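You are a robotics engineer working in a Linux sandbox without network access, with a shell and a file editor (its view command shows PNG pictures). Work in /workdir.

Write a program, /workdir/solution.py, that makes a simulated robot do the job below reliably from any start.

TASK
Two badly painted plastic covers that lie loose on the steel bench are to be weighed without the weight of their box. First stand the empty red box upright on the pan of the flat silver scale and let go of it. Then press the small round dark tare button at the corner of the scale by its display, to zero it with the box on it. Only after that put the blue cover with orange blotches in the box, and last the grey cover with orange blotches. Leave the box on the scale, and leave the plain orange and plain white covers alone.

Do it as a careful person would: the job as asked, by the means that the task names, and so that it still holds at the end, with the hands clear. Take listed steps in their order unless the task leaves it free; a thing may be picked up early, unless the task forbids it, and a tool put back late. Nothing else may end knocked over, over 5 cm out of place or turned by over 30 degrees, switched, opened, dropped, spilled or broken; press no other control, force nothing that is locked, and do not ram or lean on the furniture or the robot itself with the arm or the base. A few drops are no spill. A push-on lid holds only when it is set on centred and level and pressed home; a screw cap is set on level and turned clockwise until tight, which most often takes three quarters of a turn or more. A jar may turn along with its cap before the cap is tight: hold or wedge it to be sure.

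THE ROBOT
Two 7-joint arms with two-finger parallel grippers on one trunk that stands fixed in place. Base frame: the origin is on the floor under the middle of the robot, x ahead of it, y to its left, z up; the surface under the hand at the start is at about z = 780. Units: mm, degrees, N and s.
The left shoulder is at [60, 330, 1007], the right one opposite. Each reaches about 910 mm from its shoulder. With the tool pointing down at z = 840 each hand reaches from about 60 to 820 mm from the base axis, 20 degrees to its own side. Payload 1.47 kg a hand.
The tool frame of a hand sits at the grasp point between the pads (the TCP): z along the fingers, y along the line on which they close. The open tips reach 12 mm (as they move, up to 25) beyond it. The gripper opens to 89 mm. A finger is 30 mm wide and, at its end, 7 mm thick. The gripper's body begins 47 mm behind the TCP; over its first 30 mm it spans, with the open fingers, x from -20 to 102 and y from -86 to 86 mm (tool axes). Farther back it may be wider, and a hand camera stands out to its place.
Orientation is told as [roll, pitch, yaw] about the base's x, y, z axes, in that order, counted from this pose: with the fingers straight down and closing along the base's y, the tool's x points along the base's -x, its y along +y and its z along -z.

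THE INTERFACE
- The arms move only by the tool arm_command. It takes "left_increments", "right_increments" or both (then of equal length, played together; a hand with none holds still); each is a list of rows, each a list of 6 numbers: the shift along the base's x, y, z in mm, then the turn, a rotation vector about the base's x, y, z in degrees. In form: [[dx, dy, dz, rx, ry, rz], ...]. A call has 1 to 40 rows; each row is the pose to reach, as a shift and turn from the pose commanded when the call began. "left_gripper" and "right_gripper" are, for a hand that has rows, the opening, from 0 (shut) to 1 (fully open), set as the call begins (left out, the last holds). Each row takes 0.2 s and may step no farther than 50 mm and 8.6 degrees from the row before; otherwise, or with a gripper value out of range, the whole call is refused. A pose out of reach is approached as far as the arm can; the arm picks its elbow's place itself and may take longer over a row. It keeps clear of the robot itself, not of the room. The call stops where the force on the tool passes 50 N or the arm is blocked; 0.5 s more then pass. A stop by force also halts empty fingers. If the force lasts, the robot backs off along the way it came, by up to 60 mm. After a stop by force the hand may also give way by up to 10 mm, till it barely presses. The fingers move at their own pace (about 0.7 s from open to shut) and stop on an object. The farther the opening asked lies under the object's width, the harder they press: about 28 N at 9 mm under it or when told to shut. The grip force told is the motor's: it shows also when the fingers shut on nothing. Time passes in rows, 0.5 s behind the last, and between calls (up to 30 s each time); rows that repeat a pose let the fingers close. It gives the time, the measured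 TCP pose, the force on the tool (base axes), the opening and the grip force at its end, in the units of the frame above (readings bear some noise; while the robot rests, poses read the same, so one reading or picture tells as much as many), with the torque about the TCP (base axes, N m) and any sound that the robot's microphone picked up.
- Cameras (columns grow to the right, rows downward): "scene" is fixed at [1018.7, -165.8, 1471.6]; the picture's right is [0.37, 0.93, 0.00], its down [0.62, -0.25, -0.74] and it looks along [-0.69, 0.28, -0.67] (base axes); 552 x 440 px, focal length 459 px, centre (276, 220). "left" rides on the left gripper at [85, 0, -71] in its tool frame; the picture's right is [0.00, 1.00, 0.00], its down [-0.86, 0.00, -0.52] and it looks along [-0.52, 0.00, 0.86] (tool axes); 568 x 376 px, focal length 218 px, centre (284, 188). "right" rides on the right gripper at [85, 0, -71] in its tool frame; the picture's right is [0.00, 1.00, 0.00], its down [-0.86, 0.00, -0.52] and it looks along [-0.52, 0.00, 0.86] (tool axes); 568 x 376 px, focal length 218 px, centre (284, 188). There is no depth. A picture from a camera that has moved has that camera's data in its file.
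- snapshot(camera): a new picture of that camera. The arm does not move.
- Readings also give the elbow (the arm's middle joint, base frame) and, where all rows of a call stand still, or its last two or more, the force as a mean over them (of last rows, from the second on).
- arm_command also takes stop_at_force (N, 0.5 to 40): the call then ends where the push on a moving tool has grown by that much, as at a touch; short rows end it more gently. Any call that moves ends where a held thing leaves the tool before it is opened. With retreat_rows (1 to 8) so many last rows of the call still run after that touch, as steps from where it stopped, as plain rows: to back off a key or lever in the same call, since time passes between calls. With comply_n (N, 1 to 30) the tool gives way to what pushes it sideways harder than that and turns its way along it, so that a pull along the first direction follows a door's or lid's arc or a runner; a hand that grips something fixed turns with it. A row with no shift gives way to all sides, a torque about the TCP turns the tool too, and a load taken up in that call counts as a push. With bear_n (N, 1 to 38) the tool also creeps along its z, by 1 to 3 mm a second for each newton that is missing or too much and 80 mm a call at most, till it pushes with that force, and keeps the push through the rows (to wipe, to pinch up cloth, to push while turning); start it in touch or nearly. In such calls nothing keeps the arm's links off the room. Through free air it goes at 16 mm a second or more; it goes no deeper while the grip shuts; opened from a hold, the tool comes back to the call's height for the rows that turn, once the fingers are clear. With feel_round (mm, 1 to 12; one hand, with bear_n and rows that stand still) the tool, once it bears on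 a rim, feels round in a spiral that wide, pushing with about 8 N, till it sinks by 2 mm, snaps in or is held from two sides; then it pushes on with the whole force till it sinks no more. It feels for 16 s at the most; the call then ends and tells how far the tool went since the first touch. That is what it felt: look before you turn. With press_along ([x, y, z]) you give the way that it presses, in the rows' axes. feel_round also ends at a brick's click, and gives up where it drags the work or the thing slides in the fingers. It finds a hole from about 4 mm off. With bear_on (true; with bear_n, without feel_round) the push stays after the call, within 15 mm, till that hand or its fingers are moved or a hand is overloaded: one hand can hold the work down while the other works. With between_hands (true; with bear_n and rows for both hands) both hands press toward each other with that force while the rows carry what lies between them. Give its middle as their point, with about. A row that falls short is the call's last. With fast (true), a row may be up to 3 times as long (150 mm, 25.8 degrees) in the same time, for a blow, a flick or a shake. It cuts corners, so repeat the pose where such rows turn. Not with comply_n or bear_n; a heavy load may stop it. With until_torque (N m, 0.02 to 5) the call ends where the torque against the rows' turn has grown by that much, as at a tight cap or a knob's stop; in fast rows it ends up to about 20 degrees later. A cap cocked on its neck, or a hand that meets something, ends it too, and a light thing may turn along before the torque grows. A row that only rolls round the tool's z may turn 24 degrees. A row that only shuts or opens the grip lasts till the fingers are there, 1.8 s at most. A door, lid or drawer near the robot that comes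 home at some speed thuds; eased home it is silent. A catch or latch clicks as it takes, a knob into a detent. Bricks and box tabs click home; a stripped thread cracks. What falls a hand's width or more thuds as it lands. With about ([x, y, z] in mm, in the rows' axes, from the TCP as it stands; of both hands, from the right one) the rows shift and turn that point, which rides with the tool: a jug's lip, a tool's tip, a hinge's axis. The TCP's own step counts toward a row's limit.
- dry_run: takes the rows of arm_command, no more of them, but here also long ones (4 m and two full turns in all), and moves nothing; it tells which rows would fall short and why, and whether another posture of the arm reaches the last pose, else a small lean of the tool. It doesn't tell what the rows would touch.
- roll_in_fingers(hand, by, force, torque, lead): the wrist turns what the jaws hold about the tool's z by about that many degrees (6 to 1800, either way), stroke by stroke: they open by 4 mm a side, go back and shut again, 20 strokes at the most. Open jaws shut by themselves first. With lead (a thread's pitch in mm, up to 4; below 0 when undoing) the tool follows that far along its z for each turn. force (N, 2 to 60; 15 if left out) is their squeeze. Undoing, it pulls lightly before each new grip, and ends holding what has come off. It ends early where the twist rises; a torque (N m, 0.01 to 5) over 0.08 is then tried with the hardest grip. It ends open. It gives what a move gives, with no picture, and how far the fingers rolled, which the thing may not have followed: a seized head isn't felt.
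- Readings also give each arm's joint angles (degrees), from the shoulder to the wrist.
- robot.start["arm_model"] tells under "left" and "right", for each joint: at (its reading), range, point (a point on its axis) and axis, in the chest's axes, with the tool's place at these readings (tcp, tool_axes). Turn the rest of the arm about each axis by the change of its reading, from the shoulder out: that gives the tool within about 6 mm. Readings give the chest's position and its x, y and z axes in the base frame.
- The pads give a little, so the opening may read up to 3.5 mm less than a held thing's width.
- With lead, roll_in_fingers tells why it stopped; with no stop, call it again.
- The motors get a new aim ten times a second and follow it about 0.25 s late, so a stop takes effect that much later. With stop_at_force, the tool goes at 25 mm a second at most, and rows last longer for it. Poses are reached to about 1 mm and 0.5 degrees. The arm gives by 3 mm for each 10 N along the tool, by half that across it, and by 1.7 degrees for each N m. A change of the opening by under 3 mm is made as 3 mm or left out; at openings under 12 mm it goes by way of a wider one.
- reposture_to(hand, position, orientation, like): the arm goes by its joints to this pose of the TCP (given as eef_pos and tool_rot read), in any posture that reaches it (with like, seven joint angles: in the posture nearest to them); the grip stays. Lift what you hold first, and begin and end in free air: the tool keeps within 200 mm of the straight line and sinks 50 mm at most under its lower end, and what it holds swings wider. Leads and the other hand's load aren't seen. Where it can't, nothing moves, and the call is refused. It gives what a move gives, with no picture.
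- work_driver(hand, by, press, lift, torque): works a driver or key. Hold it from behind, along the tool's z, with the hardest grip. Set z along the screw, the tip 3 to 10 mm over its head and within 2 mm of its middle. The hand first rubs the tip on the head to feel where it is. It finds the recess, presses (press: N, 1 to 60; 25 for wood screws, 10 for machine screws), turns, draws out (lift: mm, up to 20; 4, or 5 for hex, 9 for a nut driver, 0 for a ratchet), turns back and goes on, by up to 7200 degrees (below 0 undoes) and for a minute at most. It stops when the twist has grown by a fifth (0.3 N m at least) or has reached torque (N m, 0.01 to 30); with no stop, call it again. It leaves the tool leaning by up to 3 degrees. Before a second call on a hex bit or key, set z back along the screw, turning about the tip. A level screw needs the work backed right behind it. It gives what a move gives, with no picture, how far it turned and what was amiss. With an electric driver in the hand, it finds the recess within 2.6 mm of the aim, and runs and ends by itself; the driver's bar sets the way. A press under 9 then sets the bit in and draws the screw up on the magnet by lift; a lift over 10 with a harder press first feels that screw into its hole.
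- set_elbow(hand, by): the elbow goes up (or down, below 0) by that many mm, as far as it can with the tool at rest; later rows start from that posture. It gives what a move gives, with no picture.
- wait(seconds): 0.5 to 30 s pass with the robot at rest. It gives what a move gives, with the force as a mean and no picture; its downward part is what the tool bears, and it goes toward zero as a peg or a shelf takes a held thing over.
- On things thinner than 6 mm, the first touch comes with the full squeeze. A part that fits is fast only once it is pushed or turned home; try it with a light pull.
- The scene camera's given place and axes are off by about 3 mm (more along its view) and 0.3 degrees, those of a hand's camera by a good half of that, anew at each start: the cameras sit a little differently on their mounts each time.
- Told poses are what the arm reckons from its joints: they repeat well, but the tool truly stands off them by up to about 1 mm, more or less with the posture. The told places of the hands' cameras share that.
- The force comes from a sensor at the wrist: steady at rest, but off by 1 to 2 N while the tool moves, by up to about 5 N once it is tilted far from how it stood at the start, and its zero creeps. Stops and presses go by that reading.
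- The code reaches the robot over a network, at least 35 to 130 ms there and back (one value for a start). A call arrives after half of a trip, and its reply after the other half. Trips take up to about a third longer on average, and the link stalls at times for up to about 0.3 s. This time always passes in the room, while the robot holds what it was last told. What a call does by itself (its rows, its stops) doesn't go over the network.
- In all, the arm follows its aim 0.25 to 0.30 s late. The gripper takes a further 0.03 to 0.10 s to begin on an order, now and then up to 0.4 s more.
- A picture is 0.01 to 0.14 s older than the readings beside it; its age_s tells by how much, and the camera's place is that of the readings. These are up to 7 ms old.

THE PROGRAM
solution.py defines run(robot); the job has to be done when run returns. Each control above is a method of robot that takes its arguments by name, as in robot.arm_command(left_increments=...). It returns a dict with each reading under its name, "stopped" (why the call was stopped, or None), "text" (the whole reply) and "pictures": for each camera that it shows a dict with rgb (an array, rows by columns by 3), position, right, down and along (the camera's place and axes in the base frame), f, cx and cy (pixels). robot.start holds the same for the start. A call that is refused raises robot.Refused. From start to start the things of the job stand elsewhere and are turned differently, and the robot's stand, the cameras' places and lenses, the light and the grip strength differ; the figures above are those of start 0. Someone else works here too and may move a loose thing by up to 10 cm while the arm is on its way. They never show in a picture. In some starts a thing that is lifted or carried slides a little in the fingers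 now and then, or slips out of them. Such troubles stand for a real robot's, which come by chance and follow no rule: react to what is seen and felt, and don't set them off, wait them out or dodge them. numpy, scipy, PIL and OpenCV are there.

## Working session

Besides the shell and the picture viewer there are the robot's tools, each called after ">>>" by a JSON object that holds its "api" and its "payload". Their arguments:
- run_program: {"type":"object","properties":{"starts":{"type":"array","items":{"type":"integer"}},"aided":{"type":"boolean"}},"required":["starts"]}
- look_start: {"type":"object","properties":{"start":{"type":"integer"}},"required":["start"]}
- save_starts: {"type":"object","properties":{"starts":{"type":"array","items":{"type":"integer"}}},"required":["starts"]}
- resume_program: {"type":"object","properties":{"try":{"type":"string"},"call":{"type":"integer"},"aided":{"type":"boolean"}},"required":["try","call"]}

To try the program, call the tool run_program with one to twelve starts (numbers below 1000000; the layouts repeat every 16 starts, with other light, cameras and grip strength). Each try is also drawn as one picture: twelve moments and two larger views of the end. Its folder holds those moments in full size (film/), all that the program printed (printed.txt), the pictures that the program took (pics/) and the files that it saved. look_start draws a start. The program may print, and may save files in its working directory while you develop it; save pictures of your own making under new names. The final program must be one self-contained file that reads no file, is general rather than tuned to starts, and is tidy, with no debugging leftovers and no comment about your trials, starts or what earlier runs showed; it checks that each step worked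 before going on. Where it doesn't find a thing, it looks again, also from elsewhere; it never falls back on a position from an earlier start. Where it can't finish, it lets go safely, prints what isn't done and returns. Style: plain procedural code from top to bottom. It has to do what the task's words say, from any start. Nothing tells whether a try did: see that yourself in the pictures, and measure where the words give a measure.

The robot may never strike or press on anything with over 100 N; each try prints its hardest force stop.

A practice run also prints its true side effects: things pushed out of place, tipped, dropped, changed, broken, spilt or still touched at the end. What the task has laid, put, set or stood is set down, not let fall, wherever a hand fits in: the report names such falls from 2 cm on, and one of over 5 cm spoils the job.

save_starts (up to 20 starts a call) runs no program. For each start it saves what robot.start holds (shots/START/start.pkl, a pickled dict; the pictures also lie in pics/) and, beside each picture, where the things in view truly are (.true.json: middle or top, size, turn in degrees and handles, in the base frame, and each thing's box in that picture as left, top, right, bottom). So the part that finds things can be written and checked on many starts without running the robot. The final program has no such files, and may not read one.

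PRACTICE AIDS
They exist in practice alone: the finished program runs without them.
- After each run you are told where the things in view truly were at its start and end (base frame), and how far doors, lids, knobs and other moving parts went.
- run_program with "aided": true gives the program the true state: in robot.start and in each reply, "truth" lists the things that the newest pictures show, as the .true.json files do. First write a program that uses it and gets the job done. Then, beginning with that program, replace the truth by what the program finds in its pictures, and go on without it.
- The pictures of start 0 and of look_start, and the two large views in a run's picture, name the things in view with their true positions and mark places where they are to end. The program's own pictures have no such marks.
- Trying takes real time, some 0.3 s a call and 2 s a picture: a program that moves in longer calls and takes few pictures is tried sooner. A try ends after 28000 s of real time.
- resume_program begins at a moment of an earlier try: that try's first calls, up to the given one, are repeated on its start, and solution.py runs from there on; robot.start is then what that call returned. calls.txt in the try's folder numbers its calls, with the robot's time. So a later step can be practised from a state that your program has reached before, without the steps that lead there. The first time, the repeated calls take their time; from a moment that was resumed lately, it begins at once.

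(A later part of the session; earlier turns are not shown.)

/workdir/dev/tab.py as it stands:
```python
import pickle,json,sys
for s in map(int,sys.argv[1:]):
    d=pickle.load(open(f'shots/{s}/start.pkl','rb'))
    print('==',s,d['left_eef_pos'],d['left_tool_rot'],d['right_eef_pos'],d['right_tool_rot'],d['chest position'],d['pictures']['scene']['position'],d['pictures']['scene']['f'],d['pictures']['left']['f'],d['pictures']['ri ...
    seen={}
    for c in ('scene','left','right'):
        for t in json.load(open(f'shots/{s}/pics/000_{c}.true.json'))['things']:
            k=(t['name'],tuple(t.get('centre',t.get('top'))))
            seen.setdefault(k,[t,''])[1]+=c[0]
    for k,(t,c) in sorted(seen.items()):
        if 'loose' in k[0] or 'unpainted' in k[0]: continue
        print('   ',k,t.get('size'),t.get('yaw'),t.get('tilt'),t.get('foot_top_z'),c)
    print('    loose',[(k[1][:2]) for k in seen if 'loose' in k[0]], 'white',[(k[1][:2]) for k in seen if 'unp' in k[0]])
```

```bash
cd /workdir
cat > solution.py <<'E'
import numpy as np, pickle
from scipy.spatial.transform import Rotation as Rot
NOW={}
SH={'left':np.array([60.,330.]),'right':np.array([60.,-330.])}
def wrap(a,p=360.): return (a+p/2)%p-p/2
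def pose(h): return np.array(NOW[h+'_eef_pos'],float), NOW[h+'_tool_rot'][2]
def az(h,p): d=np.array(p[:2])-SH[h]; return np.degrees(np.arctan2(d[1],d[0]))
def j7(h,p,turn):
    q,y=pose(h); s=1 if h=='right' else -1
    return NOW[h+'_joint angles'][6]+s*(az(h,p)-az(h,q)-turn)
def turn_to(h,p,yaw,period=360):
    q,y=pose(h)
    c=[wrap(yaw-y,period)+k*period for k in range(-2,3)]
    c=[t for t in c if abs(j7(h,p,t))<168]
    return min(c,key=abs)
def go(robot,h,p,turn=0,step=35,grip=None,hold=0,**kw):
    q,y=pose(h); p=np.array(p,float)
    parts=int(abs(turn)//150)+1
    for k in range(parts):
        q1,y1=pose(h); tgt=q+(p-q)*(k+1)/parts; yy=y+turn*(k+1)/parts
        d=tgt-q1; R=(Rot.from_euler('z',yy,degrees=True)*Rot.from_euler('xyz',NOW[h+'_tool_rot'],degrees=True).inv()).as_rotvec(degrees=True)
        n=max(1,int(np.ceil(max(np.linalg.norm(d)/step,np.linalg.norm(R)/8))))
        rows=[[*map(float,d*i/n),*map(float,R*i/n)] for i in range(1,n+1)]
        rows+=[rows[-1]]*hold
        a={h+'_increments':rows}
        if grip is not None: a[h+'_gripper']=grip/89
        r=robot.arm_command(**a,**kw); NOW.update(r)
    print(h,np.round(p,1),'->',r[h+'_eef_pos'],r[h+'_tool_rot'],'F',r[h+'_wrist_force'],'T',r[h+'_ft_torque'],'w',r[h+'_grip_width'],r[h+'_grip_force'],'j7',r[h+'_joint angles'][6],r['stopped'],[l for l in r['text'].split('\n') if 'sound' in l or 'heard' in l],r['time_s'])
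    return r
N=[0]
def snap(robot,c,tag):
    r=robot.snapshot(camera=c); NOW['truth']=r['truth']
    N[0]+=1
    pickle.dump({'pic':r['pictures'][c],'truth':r['truth'],'now':{k:v for k,v in NOW.items() if k not in('pictures','truth')}},open(f'snap_{N[0]:02d}_{tag}_{c}.pkl','wb'))
    return r['truth']
def get(t,n): return [x for x in t if x['name']==n]
def run(robot):
    NOW.update(robot.start); T=robot.start['truth']
    box=get(T,'red reject box')[0]; pan=np.array(get(T,'parts scale pan')[0]['top']); but=np.array(get(T,'parts scale tare button')[0]['centre'])
    cov=sorted(get(T,'scrapped cover'),key=lambda c:-c['centre'][0])
    p=[260,520,1100]; go(robot,'left',p,az('left',p)-az('left',pose('left')[0]))
    h='right'
    c=np.array(box['centre'][:2]); 
    a=min([box['yaw']+90,box['yaw']-90],key=lambda a:abs(wrap(a+90)))  # outward normal of long wall
    n=np.array([np.cos(np.radians(a)),np.sin(np.radians(a))])
    g=c+n*61
    t=turn_to(h,g,a+90,180)
    go(robot,h,[*g,1000],t); snap(robot,h,'boxhigh')
    go(robot,h,[*g,900],grip=40); snap(robot,h,'boxhover')
    go(robot,h,[*g,830],stop_at_force=4); snap(robot,h,'boxdown')
    go(robot,h,[*g,830],grip=0,hold=3)
    go(robot,h,[*g,875],step=15); print(get(snap(robot,h,'boxup'),'red reject box')); snap(robot,'scene','boxup')
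    turn=wrap(180-a)
    g2=pan[:2]+[-61,0]
    go(robot,h,[g[0]-80,g[1]-30,875],0,step=20)
    go(robot,h,[*g2,875],turn,step=20); print(get(snap(robot,h,'boxover'),'red reject box')); snap(robot,'scene','boxover')
    go(robot,h,[*g2,840],stop_at_force=3,step=3); print(get(snap(robot,h,'boxtouch'),'red reject box'))
    go(robot,h,pose(h)[0],grip=30,hold=2)
    go(robot,h,[*g2,930]); print(get(snap(robot,h,'boxleft'),'red reject box'))
    go(robot,h,[but[0]-20,but[1]+30,930],turn_to(h,but,-10),grip=89); snap(robot,h,'scale')
    go(robot,h,[*but[:2],880],turn_to(h,but,-90),grip=0); snap(robot,h,'buthover')
    go(robot,h,[*but[:2],835]); snap(robot,h,'butlow'); snap(robot,'scene','butlow')
    go(robot,h,[*but[:2],818],stop_at_force=5,step=1); print(get(snap(robot,h,'butpress'),'parts scale tare button'))
    go(robot,h,[*but[:2],880]); snap(robot,h,'butafter')
    go(robot,h,[but[0]-20,but[1]+30,930],turn_to(h,but,-10),grip=89); snap(robot,h,'scale2')
    for k,cv in enumerate(cov):
        c=cv['centre'][:2]
        go(robot,h,[*c,930],turn_to(h,c,cv['yaw'],180),grip=50); snap(robot,h,'covhigh')
        go(robot,h,[*c,880]); snap(robot,h,'covhover')
        go(robot,h,[*c,812],stop_at_force=4); snap(robot,h,'covdown')
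        go(robot,h,[*c,812],grip=18,hold=3)
        go(robot,h,[*c,900],step=20); print(get(snap(robot,h,'covup'),'scrapped cover'))
        g=pan[:2]+[0,-30+60*k]
        go(robot,h,[*g,900],turn_to(h,g,0,180),step=25); snap(robot,h,'covover')
        go(robot,h,[*g,845],step=15)
        go(robot,h,[*g,825],stop_at_force=2,step=2); snap(robot,'scene','covtouch')
        go(robot,h,pose(h)[0],grip=38,hold=2)
        go(robot,h,[*g,930]); print(get(snap(robot,h,'covleft'),'scrapped cover'))
    go(robot,h,[but[0]-20,but[1]+30,950],turn_to(h,but,-10),grip=89); snap(robot,h,'end')
E
```

```text
(no output)
```

>>> {"api": "run_program", "payload": {"starts": [13], "aided": true}}

```text
start 13: the program ran to its end; ended at 86 s after 69 calls; force stops 0; side effects: none; picture: runs/004_start13/film.png
truly, at the start (base frame, mm): red reject box middle [534.0, 139.0, 807.0], turned -21.0 degrees; parts scale pan top [628.0, -90.0, 798.0], turned -90.0 degrees; parts scale tare button middle [524.0, -145.0, 799.0], slid to -0.0 (shut 0.0, open 2.0); scrapped cover middle [356.0, 126.0, 795.0], turned -41.0 degrees; scrapped cover middle [269.0, 98.0, 795.0], turned 39.0 degrees; parts scale middle [610.0, -90.0, 789.0], turned -90.0 degrees; loose bench cover middle [535.0, 330.0, 795.0], turned -10.0 degrees; tray ticket middle [550.0, -300.0, 780.0], turned -86.0 degrees; rubber stamp middle [670.0, -260.0, 819.0], turned -90.0 degrees
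truly, at the end (base frame, mm): red reject box middle [628.0, -90.0, 825.0], turned -90.0 degrees; parts scale pan top [628.0, -90.0, 798.0], turned -90.0 degrees; parts scale tare button middle [524.0, -145.0, 799.0], slid to -0.0 (shut 0.0, open 2.0); scrapped cover middle [629.0, -118.0, 817.0], turned 0.0 degrees; scrapped cover middle [629.0, -59.0, 817.0], turned 0.0 degrees; parts scale middle [610.0, -90.0, 789.0], turned -90.0 degrees; tray ticket middle [550.0, -300.0, 780.0], turned -86.0 degrees; rubber stamp middle [670.0, -260.0, 819.0], turned -90.0 degrees; start button middle [810.0, -54.0, 891.0], slid to -0.0 (shut 0.0, open 5.0); speed dial middle [805.0, -179.0, 873.0], turned to 0.0 degrees (shut -90.0, open 90.0); emergency stop middle [789.0, -209.0, 828.0], slid to 0.0 (shut 0.0, open 8.0); unpainted cover middle [707.0, 100.0, 799.0], turned -92.0 degrees; main switch middle [805.0, -49.0, 829.0], turned to 90.0 degrees (shut 0.0, open 90.0); marker pen middle [570.0, -430.0, 789.0], turned -20.0 degrees; ink pad middle [725.0, -368.0, 788.0], turned -90.0 degrees; unpainted cover middle [763.0, 100.0, 799.0], turned -93.0 degrees
truly, parts that move: parts scale tare button slides from 0 (shut) to 2 (open) mm: -0 at the start, -0 to 1.4 on the way, -0 at the end; start button slides from 0 (shut) to 5 (open) mm: -0 at the start, -0 to -0 on the way, -0 at the end; main switch turns from 0 (shut) to 90 (open) degrees: 90 at the start, 90 to 90 on the way, 90 at the end; stop button slides from 0 (shut) to 5 (open) mm: -0 at the start, -0 to -0 on the way, -0 at the end; emergency stop slides from 0 (shut) to 8 (open) mm: 0 at the start, 0 to 0 on the way, 0 at the end; speed dial turns from -90 (shut) to 90 (open) degrees: 0 at the start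, 0 to 0 on the way, 0 at the end
 'size': [72.0, 25.0, 31.0], 'yaw': 0.0, 'tilt': 0, 'foot_top_z': [802.0, 833.0]}, {'name': 'scrapped cover', 'centre': [269.0, 98.0, 795.0], 'size': [72.0, 25.0, 31.0], 'yaw': 39.0, 'tilt': 0, 'foot_top_z': [780.0, 811.0]}]
right [269.  98. 930.] -> [269.3, 98.8, 930.5] [-0.1, -0.1, 38.9] F [0.1, 0.0, 0.0] T [0.02, 0.02, 0.0] w 49.6 0.0 j7 -154.4 None [] 64.2
right [269.  98. 880.] -> [269.4, 97.9, 879.6] [-0.1, -0.1, 38.9] F [0.3, 0.2, -0.1] T [-0.01, 0.03, -0.01] w 49.6 0.1 j7 -153.9 None [] 65.3
right [269.  98. 812.] -> [268.6, 98.1, 811.6] [0.4, 0.2, 38.9] F [0.0, 0.0, 0.1] T [0.01, 0.0, 0.01] w 49.6 0.1 j7 -154.6 None [] 69.6
right [269.  98. 812.] -> [269.2, 98.9, 812.6] [-0.1, -0.1, 38.9] F [0.0, 0.0, 0.0] T [0.01, -0.01, -0.01] w 24.8 27.4 j7 -153.9 None [] 71.6
right [269.  98. 900.] -> [268.7, 97.2, 899.5] [-0.1, 0.0, 38.9] F [0.0, 0.0, -0.3] T [0.01, -0.01, -0.01] w 24.8 27.3 j7 -154.4 None [] 73.2
[{'name': 'scrapped cover', 'centre': [629.0, -118.0, 817.0], 'size': [72.0, 25.0, 31.0], 'yaw': 0.0, 'tilt': 0, 'foot_top_z': [802.0, 833.0]}, {'name': 'scrapped cover', 'centre': [269.0, 99.0, 884.0], 'size': [72.0, 25.0, 31.0], 'yaw': 39.0, 'tilt': 0, 'foot_top_z': [868.0, 899.0]}]
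right [628. -60. 900.] -> [627.8, -59.6, 900.2] [-0.1, 0.1, 0.2] F [-0.2, -0.1, -0.3] T [0.02, -0.02, 0.01] w 24.8 27.0 j7 -159.8 None [] 77.3
right [628. -60. 845.] -> [628.5, -60.4, 845.0] [0.0, 0.1, 0.2] F [0.0, 0.1, 0.0] T [0.0, -0.02, -0.02] w 24.8 27.0 j7 -160.2 None [] 78.8
right [628. -60. 825.] -> [628.9, -60.1, 834.0] [0.1, 0.0, 0.2] F [-0.1, -0.1, 0.4] T [0.03, -0.01, 0.01] w 24.8 27.0 j7 -160.3 stopped in row 9 (right hand): the force on the tool changed by as much as was asked; the commanded pose now lies on the row's line, as far along as the tool got [] 81.1
right [628.9 -60.1 834. ] -> [627.9, -59.7, 833.9] [0.1, 0.0, 0.2] F [-0.1, 0.1, 0.1] T [0.0, 0.0, 0.0] w 37.6 0.0 j7 -160.2 None [] 82.4
right [628. -60. 930.] -> [628.0, -60.1, 930.4] [0.1, -0.1, 0.1] F [0.3, 0.3, 0.1] T [-0.04, 0.05, -0.01] w 37.6 0.1 j7 -158.7 None [] 83.8
[{'name': 'scrapped cover', 'centre': [629.0, -118.0, 817.0], 'size': [72.0, 25.0, 31.0], 'yaw': 0.0, 'tilt': 0, 'foot_top_z': [802.0, 833.0]}, {'name': 'scrapped cover', 'centre': [629.0, -59.0, 817.0], 'size': [72.0, 25.0, 31.0], 'yaw': 0.0, 'tilt': 0, 'foot_top_z': [802.0, 833.0]}]
right [ 504. -115.  950.] -> [503.7, -115.2, 949.5] [-0.3, 0.1, -9.8] F [0.2, -0.3, 0.1] T [0.06, 0.01, -0.01] w 88.4 0.1 j7 -145.3 None [] 85.5
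```

```bash
cd /workdir; head -32 runs/004_start13/printed.txt | cut -c1-260; ls runs/004_start13 | tr '\n' ' '
cat > dev/mos.py <<'E'
import sys,pickle,numpy as np,cv2
out=sys.argv[1]; cols=int(sys.argv[2]); ims=[]
for f in sys.argv[3:]:
    im=pickle.load(open(f,'rb'))['pic']['rgb'][...,::-1].copy() if f.endswith('pkl') else cv2.imread(f)
    c=np.zeros((376,568,3),np.uint8)
    if im.shape[0]>376 or im.shape[1]>568:
        k=min(376/im.shape[0],568/im.shape[1]); im=cv2.resize(im,None,fx=k,fy=k,interpolation=cv2.INTER_AREA)
    c[:im.shape[0],:im.shape[1]]=im[:376,:568]
    cv2.putText(c,'/'.join(f.split('/')[-3:])[-44:],(3,370),0,0.5,(0,255,255),1); ims.append(c)
while len(ims)%cols: ims.append(np.zeros_like(ims[0]))
cv2.imwrite(out,np.vstack([np.hstack(ims[i:i+cols]) for i in range(0,len(ims),cols)]))
E
python3 dev/mos.py view/a.png 3 $(ls runs/004_start13/snap_*.pkl | head -12); python3 dev/mos.py view/b.png 3 $(ls runs/004_start13/snap_*.pkl | tail -n +13 | head -12)
```

```text
left [ 260.  520. 1100.] -> [260.3, 519.6, 1099.5] [-0.1, 0.2, 70.4] F [0.1, -0.2, -0.6] T [0.03, 0.02, 0.0] w 88.8 0.0 j7 -112.5 None [] 3.4
right [ 512.1   82.1 1000. ] -> [512.1, 82.0, 1001.0] [0.1, 0.2, -20.7] F [0.1, 0.0, 0.0] T [0.01, 0.01, 0.0] w 88.8 0.0 j7 -121.9 None [] 6.4
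right [512.1  82.1 900. ] -> [511.9, 82.5, 899.5] [0.0, -0.2, -21.1] F [-0.1, -0.1, -0.1] T [0.01, -0.02, 0.0] w 40.0 0.0 j7 -122.8 None [] 8.5
right [512.1  82.1 830. ] -> [512.0, 81.9, 829.3] [0.1, -0.2, -21.1] F [0.0, 0.1, -0.1] T [0.01, -0.01, -0.01] w 40.0 0.1 j7 -123.6 None [] 12.2
right [512.1  82.1 830. ] -> [512.1, 81.9, 830.3] [0.0, 0.3, -21.1] F [-0.1, -0.1, -0.1] T [0.02, 0.02, 0.01] w 2.8 25.3 j7 -123.9 None [] 13.7
right [512.1  82.1 875. ] -> [512.6, 82.6, 875.4] [-0.2, -0.1, -21.0] F [0.0, 0.0, -1.3] T [-0.06, 0.03, -0.01] w 2.8 25.2 j7 -123.4 None [] 14.9
[{'name': 'red reject box', 'centre': [535.0, 140.0, 852.0], 'size': [170.0, 125.0, 55.0], 'yaw': -21.0, 'tilt': 0, 'foot_top_z': [824.0, 881.0]}]
right [432.1  52.1 875. ] -> [431.5, 52.1, 875.0] [-0.1, -0.1, -21.0] F [0.0, 0.3, -0.7] T [-0.08, 0.01, -0.01] w 2.8 25.4 j7 -118.0 None [] 16.9
right [567. -90. 875.] -> [567.3, -89.9, 874.6] [0.1, -0.1, -90.0] F [0.2, 0.2, -1.0] T [-0.01, 0.08, 0.0] w 2.8 25.1 j7 -76.3 None [] 19.5
[{'name': 'red reject box', 'centre': [628.0, -90.0, 852.0], 'size': [170.0, 125.0, 55.0], 'yaw': -90.0, 'tilt': 0, 'foot_top_z': [824.0, 880.0]}]
right [567. -90. 840.] -> [567.0, -89.5, 848.8] [0.1, -0.1, -89.9] F [0.0, 0.0, -1.2] T [0.03, 0.04, 0.0] w 2.8 25.4 j7 -77.2 stopped in row 11 (right hand): the force on the tool changed by as much as was asked; the commanded pose now lies on the row's line, 
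[{'name': 'red reject box', 'centre': [628.0, -90.0, 826.0], 'size': [170.0, 125.0, 55.0], 'yaw': -90.0, 'tilt': 0, 'foot_top_z': [798.0, 854.0]}]
right [567.  -89.5 848.8] -> [567.5, -90.5, 848.9] [0.0, 0.2, -89.8] F [0.2, 0.0, -0.2] T [-0.01, 0.02, -0.02] w 30.0 0.1 j7 -77.7 None [] 23.8
right [567. -90. 930.] -> [566.1, -90.0, 929.3] [0.0, 0.2, -89.9] F [0.2, -0.1, -0.1] T [0.03, 0.03, 0.0] w 30.0 0.0 j7 -74.1 None [] 25.1
[{'name': 'red reject box', 'centre': [628.0, -90.0, 825.0], 'size': [170.0, 125.0, 55.0], 'yaw': -90.0, 'tilt': 0, 'foot_top_z': [798.0, 853.0]}]
right [ 504. -115.  930.] -> [505.0, -114.8, 930.2] [0.0, -0.2, -10.1] F [0.0, 0.0, -0.2] T [0.01, 0.0, 0.0] w 88.8 0.0 j7 -146.4 None [] 27.8
right [ 524. -145.  880.] -> [523.5, -145.5, 879.9] [-0.2, 0.1, -90.2] F [0.0, 0.1, 0.1] T [0.0, 0.0, 0.0] w 0.0 22.3 j7 -75.1 None [] 30.5
right [ 524. -145.  835.] -> [524.2, -144.6, 835.6] [0.2, -0.2, -90.0] F [0.0, -0.4, 0.0] T [0.08, 0.0, -0.02] w 0.0 23.3 j7 -78.3 None [] 31.6
right [ 524. -145.  818.] -> [524.4, -144.4, 823.8] [-0.2, 0.1, -89.9] F [0.2, 0.2, 2.0] T [0.02, 0.0, 0.0] w 0.0 21.9 j7 -79.5 stopped in row 16 (right hand): the force on the tool changed by as much as was asked; the commanded pose now lies on the row's line
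[{'name': 'parts scale tare button', 'centre': [524.0, -145.0, 798.0], 'handles': [[524.0, -145.0, 799.0]], 'moves': 'slides', 'axis': [0.0, 0.0, -1.0], 'now': 1.4, 'shut_open': [0.0, 2.0]}]
right [ 524. -145.  880.] -> [523.0, -145.0, 879.2] [0.2, -0.1, -89.9] F [-0.1, 0.1, -0.5] T [-0.02, 0.0, -0.01] w 0.0 22.1 j7 -75.1 None [] 36.7
right [ 504. -115.  930.] -> [505.0, -115.2, 929.9] [0.0, 0.2, -10.1] F [0.2, -0.1, -0.7] T [0.02, 0.02, -0.01] w 88.8 0.1 j7 -146.7 None [] 39.4
right [356. 126. 930.] -> [355.8, 125.1, 930.0] [-0.1, -0.1, -41.0] F [-0.2, -0.1, -0.1] T [0.04, -0.03, -0.01] w 49.6 0.0 j7 -85.1 None [] 42.7
right [356. 126. 880.] -> [356.6, 126.4, 880.4] [0.0, -0.1, -41.0] F [0.1, 0.0, 0.0] T [0.02, 0.0, -0.01] w 49.6 0.0 j7 -85.7 None [] 43.8
right [356. 126. 812.] -> [355.3, 126.2, 811.7] [0.0, 0.0, -41.0] F [0.1, 0.1, -0.2] T [0.01, 0.01, 0.0] w 49.6 0.1 j7 -87.5 None [] 47.3
right [356. 126. 812.] -> [356.4, 125.6, 812.1] [0.0, 0.0, -41.0] F [0.0, -0.1, -0.1] T [0.02, 0.0, -0.01] w 24.8 27.1 j7 -87.6 None [] 49.2
right [356. 126. 900.] -> [355.7, 125.4, 899.8] [0.0, 0.0, -41.0] F [-0.1, 0.2, -0.2] T [-0.02, -0.02, -0.02] w 24.8 27.4 j7 -85.3 None [] 50.8
[{'name': 'scrapped cover', 'centre': [356.0, 125.0, 884.0], 'size': [72.0, 25.0, 31.0], 'yaw': -41.0, 'tilt': 0, 'foot_top_z': [868.0, 899.0]}, {'name': 'scrapped cover', 'centre': [269.0, 98.0, 795.0], 'size': [72.0, 25.0, 31.0], 'yaw': 39.0, 'tilt': 0, 'foo
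right [ 628. -120.  900.] -> [628.0, -118.7, 900.4] [0.4, 0.1, 0.2] F [0.1, 0.2, 0.0] T [-0.01, 0.02, 0.0] w 24.8 27.2 j7 -166.5 None [] 54.5
right [ 628. -120.  845.] -> [628.1, -120.8, 844.5] [-0.4, 0.0, 0.1] F [0.0, 0.1, -0.2] T [0.01, -0.02, 0.0] w 24.8 27.4 j7 -166.6 None [] 56.2
right [ 628. -120.  825.] -> [628.2, -119.7, 833.9] [-0.4, 0.0, 0.1] F [0.2, 0.1, 0.2] T [-0.01, 0.01, -0.01] w 24.8 27.2 j7 -166.5 stopped in row 8 (right hand): the force on the tool changed by as much as was asked; the commanded pose now lies on the row's l
right [ 628.2 -119.7  833.9] -> [628.2, -119.8, 833.9] [0.1, -0.2, 0.1] F [0.1, 0.0, -0.2] T [0.01, 0.02, -0.01] w 37.6 0.1 j7 -166.9 None [] 59.7
calls.txt film film.png pics printed.txt snap_01_boxhigh_right.pkl snap_02_boxhover_right.pkl snap_03_boxdown_right.pkl snap_04_boxup_right.pkl snap_05_boxup_scene.pkl snap_06_boxover_right.pkl snap_07_boxover_scene.pkl snap_08_boxtouch_right.pkl snap_09_boxleft_right.pkl snap_10_scale_right.pkl snap_11_buthover_right.pkl snap_12_butlow_right.pkl snap_13_butlow_scene.pkl snap_14_butpress_right.pkl snap_15_butafter_right.pkl snap_16_scale2_right.pkl snap_17_covhigh_right.pkl snap_18_covhover_right.pkl snap_19_covdown_right.pkl snap_20_covup_right.pkl snap_21_covover_right.pkl snap_22_covtouch_scene.pkl snap_23_covleft_right.pkl snap_24_covhigh_right.pkl snap_25_covhover_right.pkl snap_26_covdown_right.pkl snap_27_covup_right.pkl snap_28_covover_right.pkl snap_29_covtouch_scene.pkl snap_30_covleft_right.pkl snap_31_end_right.pkl solution.py 
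```

View /workdir/view/a.png

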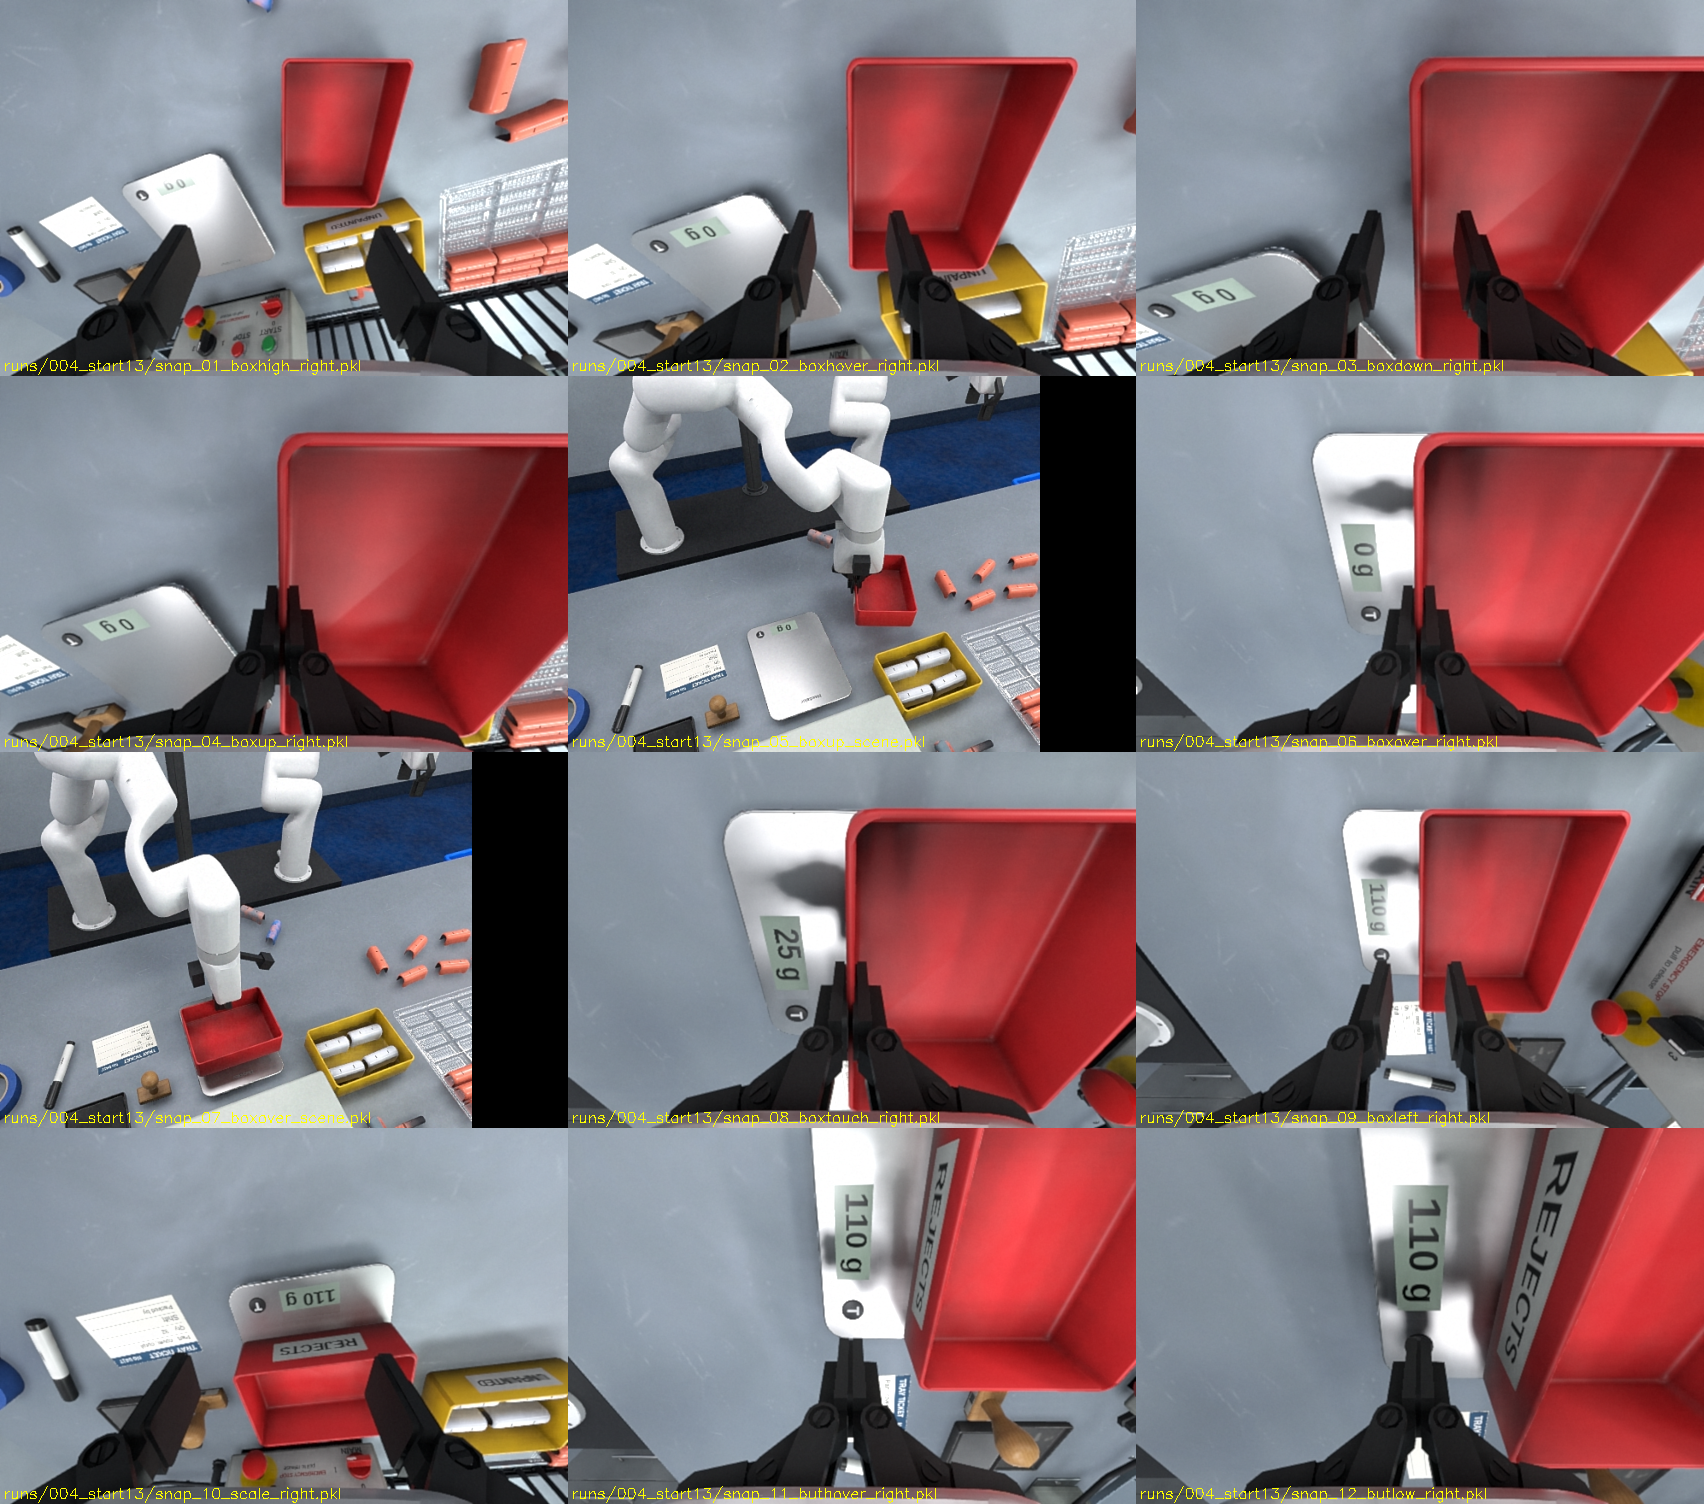

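View /workdir/view/b.png

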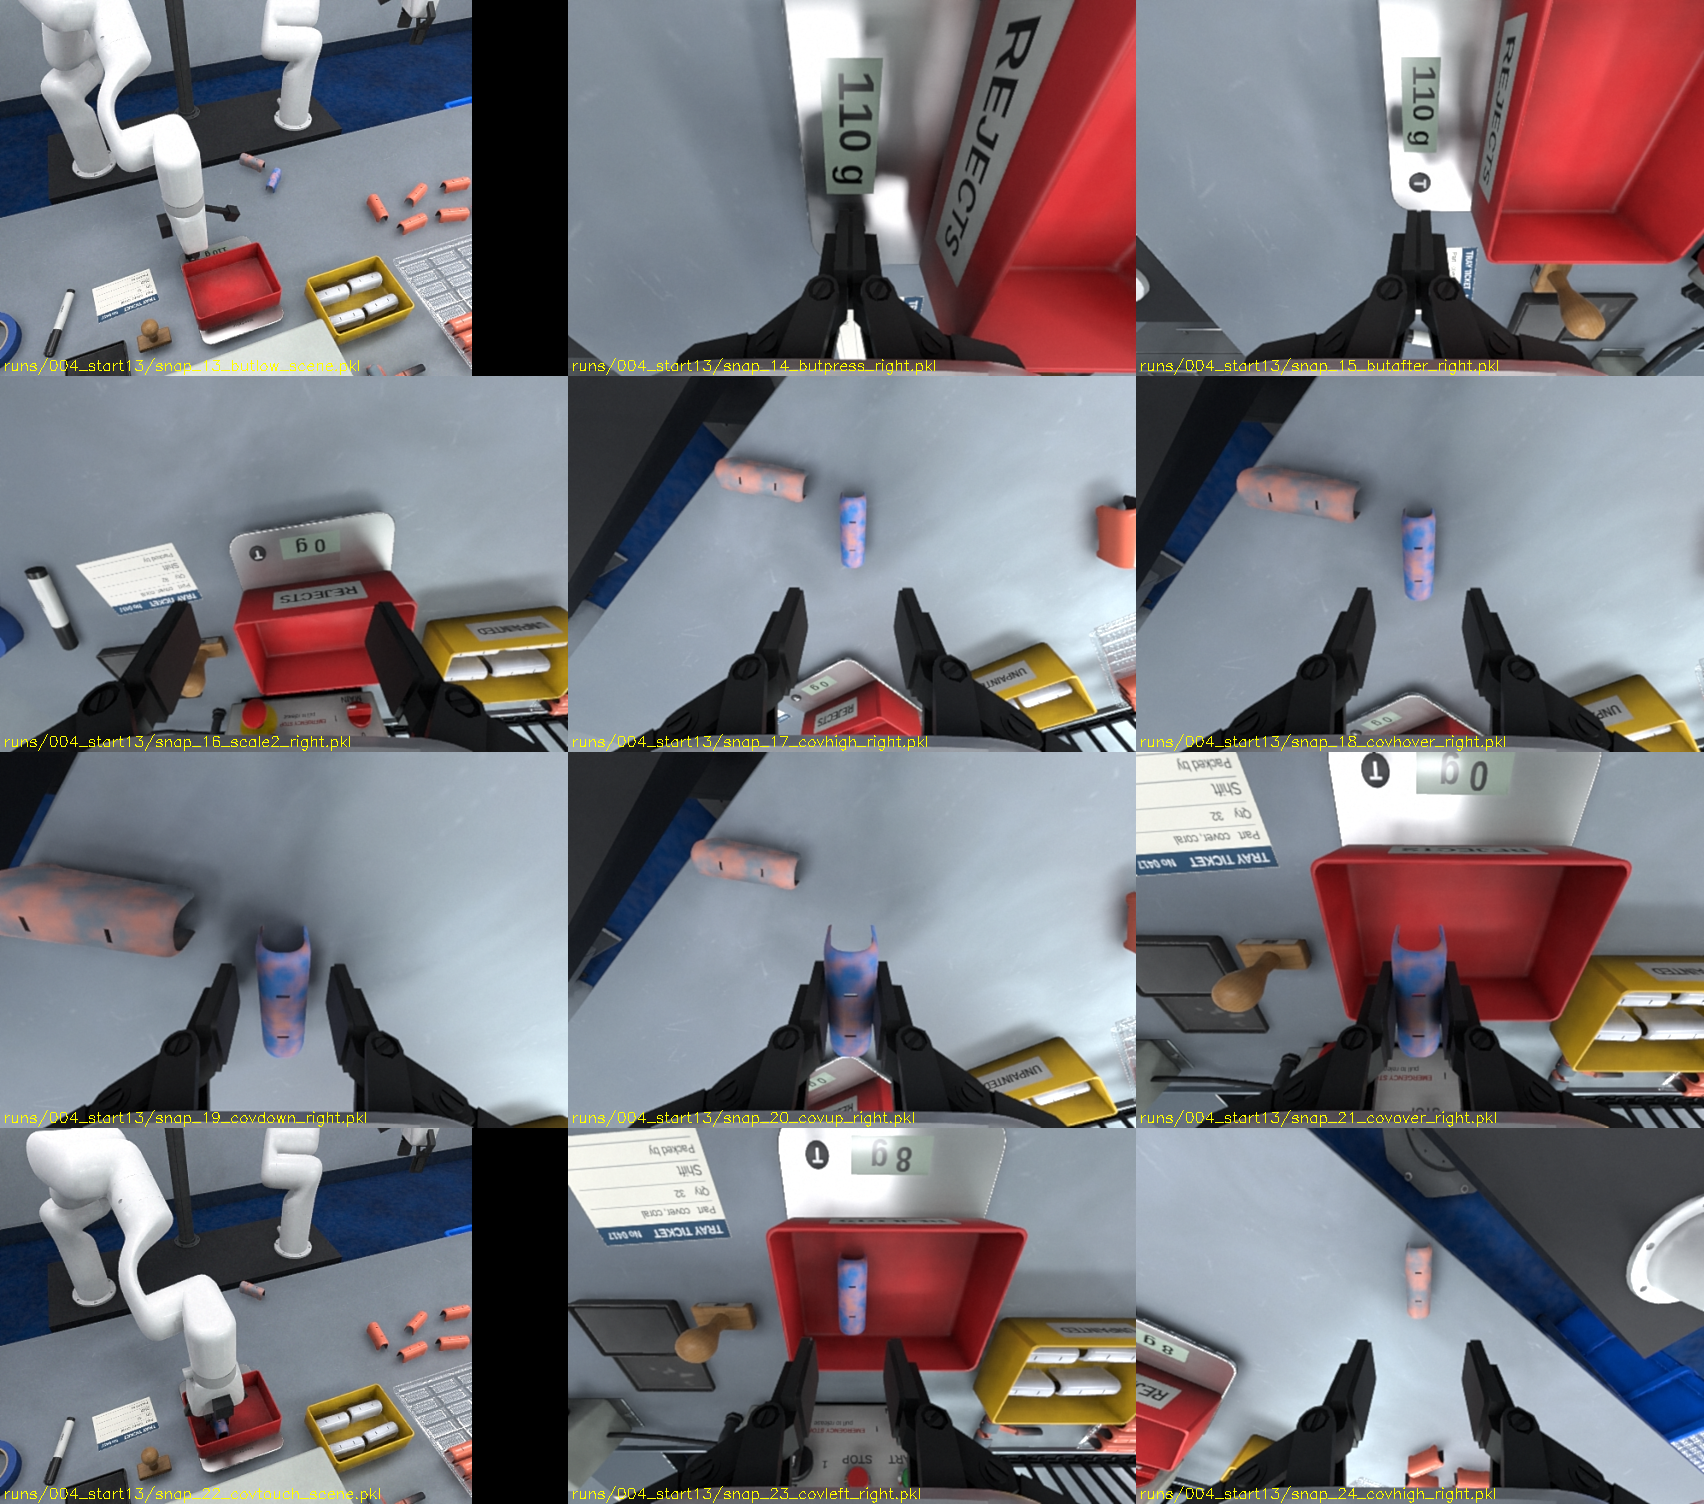

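>>> {"api": "save_starts", "payload": {"starts": [16,17,18,19,20,21,22,23,24,25,26,27,28,29,30,31,32,33,34,35]}}

```text
shots/16: start.pkl, pics/000_scene.true.json, pics/000_right.true.json, pics/000_left.true.json
shots/17: start.pkl, pics/000_scene.true.json, pics/000_right.true.json, pics/000_left.true.json
shots/18: start.pkl, pics/000_scene.true.json, pics/000_right.true.json, pics/000_left.true.json
shots/19: start.pkl, pics/000_scene.true.json, pics/000_right.true.json, pics/000_left.true.json
shots/20: start.pkl, pics/000_scene.true.json, pics/000_right.true.json, pics/000_left.true.json
shots/21: start.pkl, pics/000_scene.true.json, pics/000_right.true.json, pics/000_left.true.json
shots/22: start.pkl, pics/000_scene.true.json, pics/000_right.true.json, pics/000_left.true.json
shots/23: start.pkl, pics/000_scene.true.json, pics/000_right.true.json, pics/000_left.true.json
shots/24: start.pkl, pics/000_scene.true.json, pics/000_right.true.json, pics/000_left.true.json
shots/25: start.pkl, pics/000_scene.true.json, pics/000_right.true.json, pics/000_left.true.json
shots/26: start.pkl, pics/000_scene.true.json, pics/000_right.true.json, pics/000_left.true.json
shots/27: start.pkl, pics/000_scene.true.json, pics/000_right.true.json, pics/000_left.true.json
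shots/28: start.pkl, pics/000_scene.true.json, pics/000_right.true.json, pics/000_left.true.json
shots/29: start.pkl, pics/000_scene.true.json, pics/000_right.true.json, pics/000_left.true.json
shots/30: start.pkl, pics/000_scene.true.json, pics/000_right.true.json, pics/000_left.true.json
shots/31: start.pkl, pics/000_scene.true.json, pics/000_right.true.json, pics/000_left.true.json
shots/32: start.pkl, pics/000_scene.true.json, pics/000_right.true.json, pics/000_left.true.json
shots/33: start.pkl, pics/000_scene.true.json, pics/000_right.true.json, pics/000_left.true.json
shots/34: start.pkl, pics/000_scene.true.json, pics/000_right.true.json, pics/000_left.true.json
shots/35: start.pkl, pics/000_scene.true.json, pics/000_right.true.json, pics/000_left.true.json
```

>>> {"api": "save_starts", "payload": {"starts": [36,37,38,39,40,41,42,43,44,45,46,47,48,49,50,51,52,53,54,55]}}

```text
shots/36: start.pkl, pics/000_scene.true.json, pics/000_right.true.json, pics/000_left.true.json
shots/37: start.pkl, pics/000_scene.true.json, pics/000_right.true.json, pics/000_left.true.json
shots/38: start.pkl, pics/000_scene.true.json, pics/000_right.true.json, pics/000_left.true.json
shots/39: start.pkl, pics/000_scene.true.json, pics/000_right.true.json, pics/000_left.true.json
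shots/40: start.pkl, pics/000_scene.true.json, pics/000_right.true.json, pics/000_left.true.json
shots/41: start.pkl, pics/000_scene.true.json, pics/000_right.true.json, pics/000_left.true.json
shots/42: start.pkl, pics/000_scene.true.json, pics/000_right.true.json, pics/000_left.true.json
shots/43: start.pkl, pics/000_scene.true.json, pics/000_right.true.json, pics/000_left.true.json
shots/44: start.pkl, pics/000_scene.true.json, pics/000_right.true.json, pics/000_left.true.json
shots/45: start.pkl, pics/000_scene.true.json, pics/000_right.true.json, pics/000_left.true.json
shots/46: start.pkl, pics/000_scene.true.json, pics/000_right.true.json, pics/000_left.true.json
shots/47: start.pkl, pics/000_scene.true.json, pics/000_right.true.json, pics/000_left.true.json
shots/48: start.pkl, pics/000_scene.true.json, pics/000_right.true.json, pics/000_left.true.json
shots/49: start.pkl, pics/000_scene.true.json, pics/000_right.true.json, pics/000_left.true.json
shots/50: start.pkl, pics/000_scene.true.json, pics/000_right.true.json, pics/000_left.true.json
shots/51: start.pkl, pics/000_scene.true.json, pics/000_right.true.json, pics/000_left.true.json
shots/52: start.pkl, pics/000_scene.true.json, pics/000_right.true.json, pics/000_left.true.json
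shots/53: start.pkl, pics/000_scene.true.json, pics/000_right.true.json, pics/000_left.true.json
shots/54: start.pkl, pics/000_scene.true.json, pics/000_right.true.json, pics/000_left.true.json
shots/55: start.pkl, pics/000_scene.true.json, pics/000_right.true.json, pics/000_left.true.json
```

```bash
cd /workdir
python3 dev/tab.py 0 16 32 48 2 18 | grep -E "==|red|scrapped|tare" | cut -c1-170
```

```text
== 0 [472.3, 380.1, 1075.3] [0.0, -0.1, -0.1] [374.5, -115.3, 1138.2] [0.0, 0.0, 0.0] [0.2, 0.1, 1006.9] [1018.7 -165.8 1471.6] 459.1 217.9 217.9
    ('parts scale tare button', (474.0, -145.0, 799.0)) None None None None slr
    ('red reject box', (510.0, 104.0, 807.0)) [170.0, 125.0, 55.0] 180.0 0 [780.0, 835.0] slr
    ('scrapped cover', (243.0, 245.0, 795.0)) [72.0, 25.0, 31.0] 149.0 0 [780.0, 811.0] slr
    ('scrapped cover', (351.0, 271.0, 795.0)) [72.0, 25.0, 31.0] 87.0 0 [780.0, 811.0] slr
== 16 [392.7, 293.4, 1097.4] [0.0, 0.0, 0.0] [482.1, -90.0, 1140.1] [0.0, 0.0, 0.0] [-0.0, 0.1, 1006.9] [ 850.1  553.1 1468. ] 568.0 217.9 217.9
    ('parts scale tare button', (474.0, -145.0, 799.0)) None None None None slr
    ('red reject box', (510.0, 104.0, 807.0)) [170.0, 125.0, 55.0] 180.0 0 [780.0, 835.0] slr
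    ('scrapped cover', (243.0, 245.0, 795.0)) [72.0, 25.0, 31.0] 149.0 0 [780.0, 811.0] slr
    ('scrapped cover', (351.0, 271.0, 795.0)) [72.0, 25.0, 31.0] 87.0 0 [780.0, 811.0] slr
== 32 [363.0, 287.1, 1148.7] [0.0, 0.1, -0.1] [388.4, -49.9, 1102.2] [0.0, 0.0, 0.0] [-0.1, -0.1, 1007.0] [ 988.  -137.5 1514.8] 454.1 217.9 217.9
    ('parts scale tare button', (474.0, -145.0, 799.0)) None None None None slr
    ('red reject box', (510.0, 104.0, 807.0)) [170.0, 125.0, 55.0] 180.0 0 [780.0, 835.0] slr
    ('scrapped cover', (243.0, 245.0, 795.0)) [72.0, 25.0, 31.0] 149.0 0 [780.0, 811.0] slr
    ('scrapped cover', (351.0, 271.0, 795.0)) [72.0, 25.0, 31.0] 87.0 0 [780.0, 811.0] slr
== 48 [386.7, 255.2, 1075.9] [0.0, 0.0, 0.0] [317.8, -39.7, 1144.2] [0.0, -0.1, 0.0] [0.0, 0.1, 1007.2] [1035.3   37.7 1484.6] 505.7 217.9 217.9
    ('parts scale tare button', (474.0, -145.0, 799.0)) None None None None slr
    ('red reject box', (510.0, 104.0, 807.0)) [170.0, 125.0, 55.0] 180.0 0 [780.0, 835.0] slr
    ('scrapped cover', (243.0, 245.0, 795.0)) [72.0, 25.0, 31.0] 149.0 0 [780.0, 811.0] slr
    ('scrapped cover', (351.0, 271.0, 795.0)) [72.0, 25.0, 31.0] 87.0 0 [780.0, 811.0] slr
== 2 [349.3, 177.1, 1105.9] [0.0, 0.1, 0.1] [361.2, -151.7, 1114.7] [0.0, 0.0, 0.0] [0.1, 0.0, 1006.9] [ 917.8  -27.4 1663.6] 445.7 217.9 217.9
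    ('parts scale tare button', (574.0, -145.0, 799.0)) None None None None slr
    ('red reject box', (529.0, 114.0, 807.0)) [170.0, 125.0, 55.0] 32.0 0 [780.0, 835.0] slr
    ('scrapped cover', (356.0, 30.0, 795.0)) [72.0, 25.0, 31.0] 37.0 0 [780.0, 811.0] slr
    ('scrapped cover', (666.0, 147.0, 795.0)) [72.0, 25.0, 31.0] 90.0 0 [780.0, 811.0] slr
== 18 [346.7, 181.9, 1119.0] [0.0, 0.0, 0.0] [422.0, -189.9, 1064.9] [0.0, 0.0, -0.1] [-0.0, 0.2, 1006.9] [1090.1  150.6 1477.8] 545.8 217.9 217.9
    ('parts scale tare button', (574.0, -145.0, 799.0)) None None None None slr
    ('red reject box', (529.0, 114.0, 807.0)) [170.0, 125.0, 55.0] 32.0 0 [780.0, 835.0] slr
    ('scrapped cover', (356.0, 30.0, 795.0)) [72.0, 25.0, 31.0] 37.0 0 [780.0, 811.0] slr
    ('scrapped cover', (666.0, 147.0, 795.0)) [72.0, 25.0, 31.0] 90.0 0 [780.0, 811.0] slr
```

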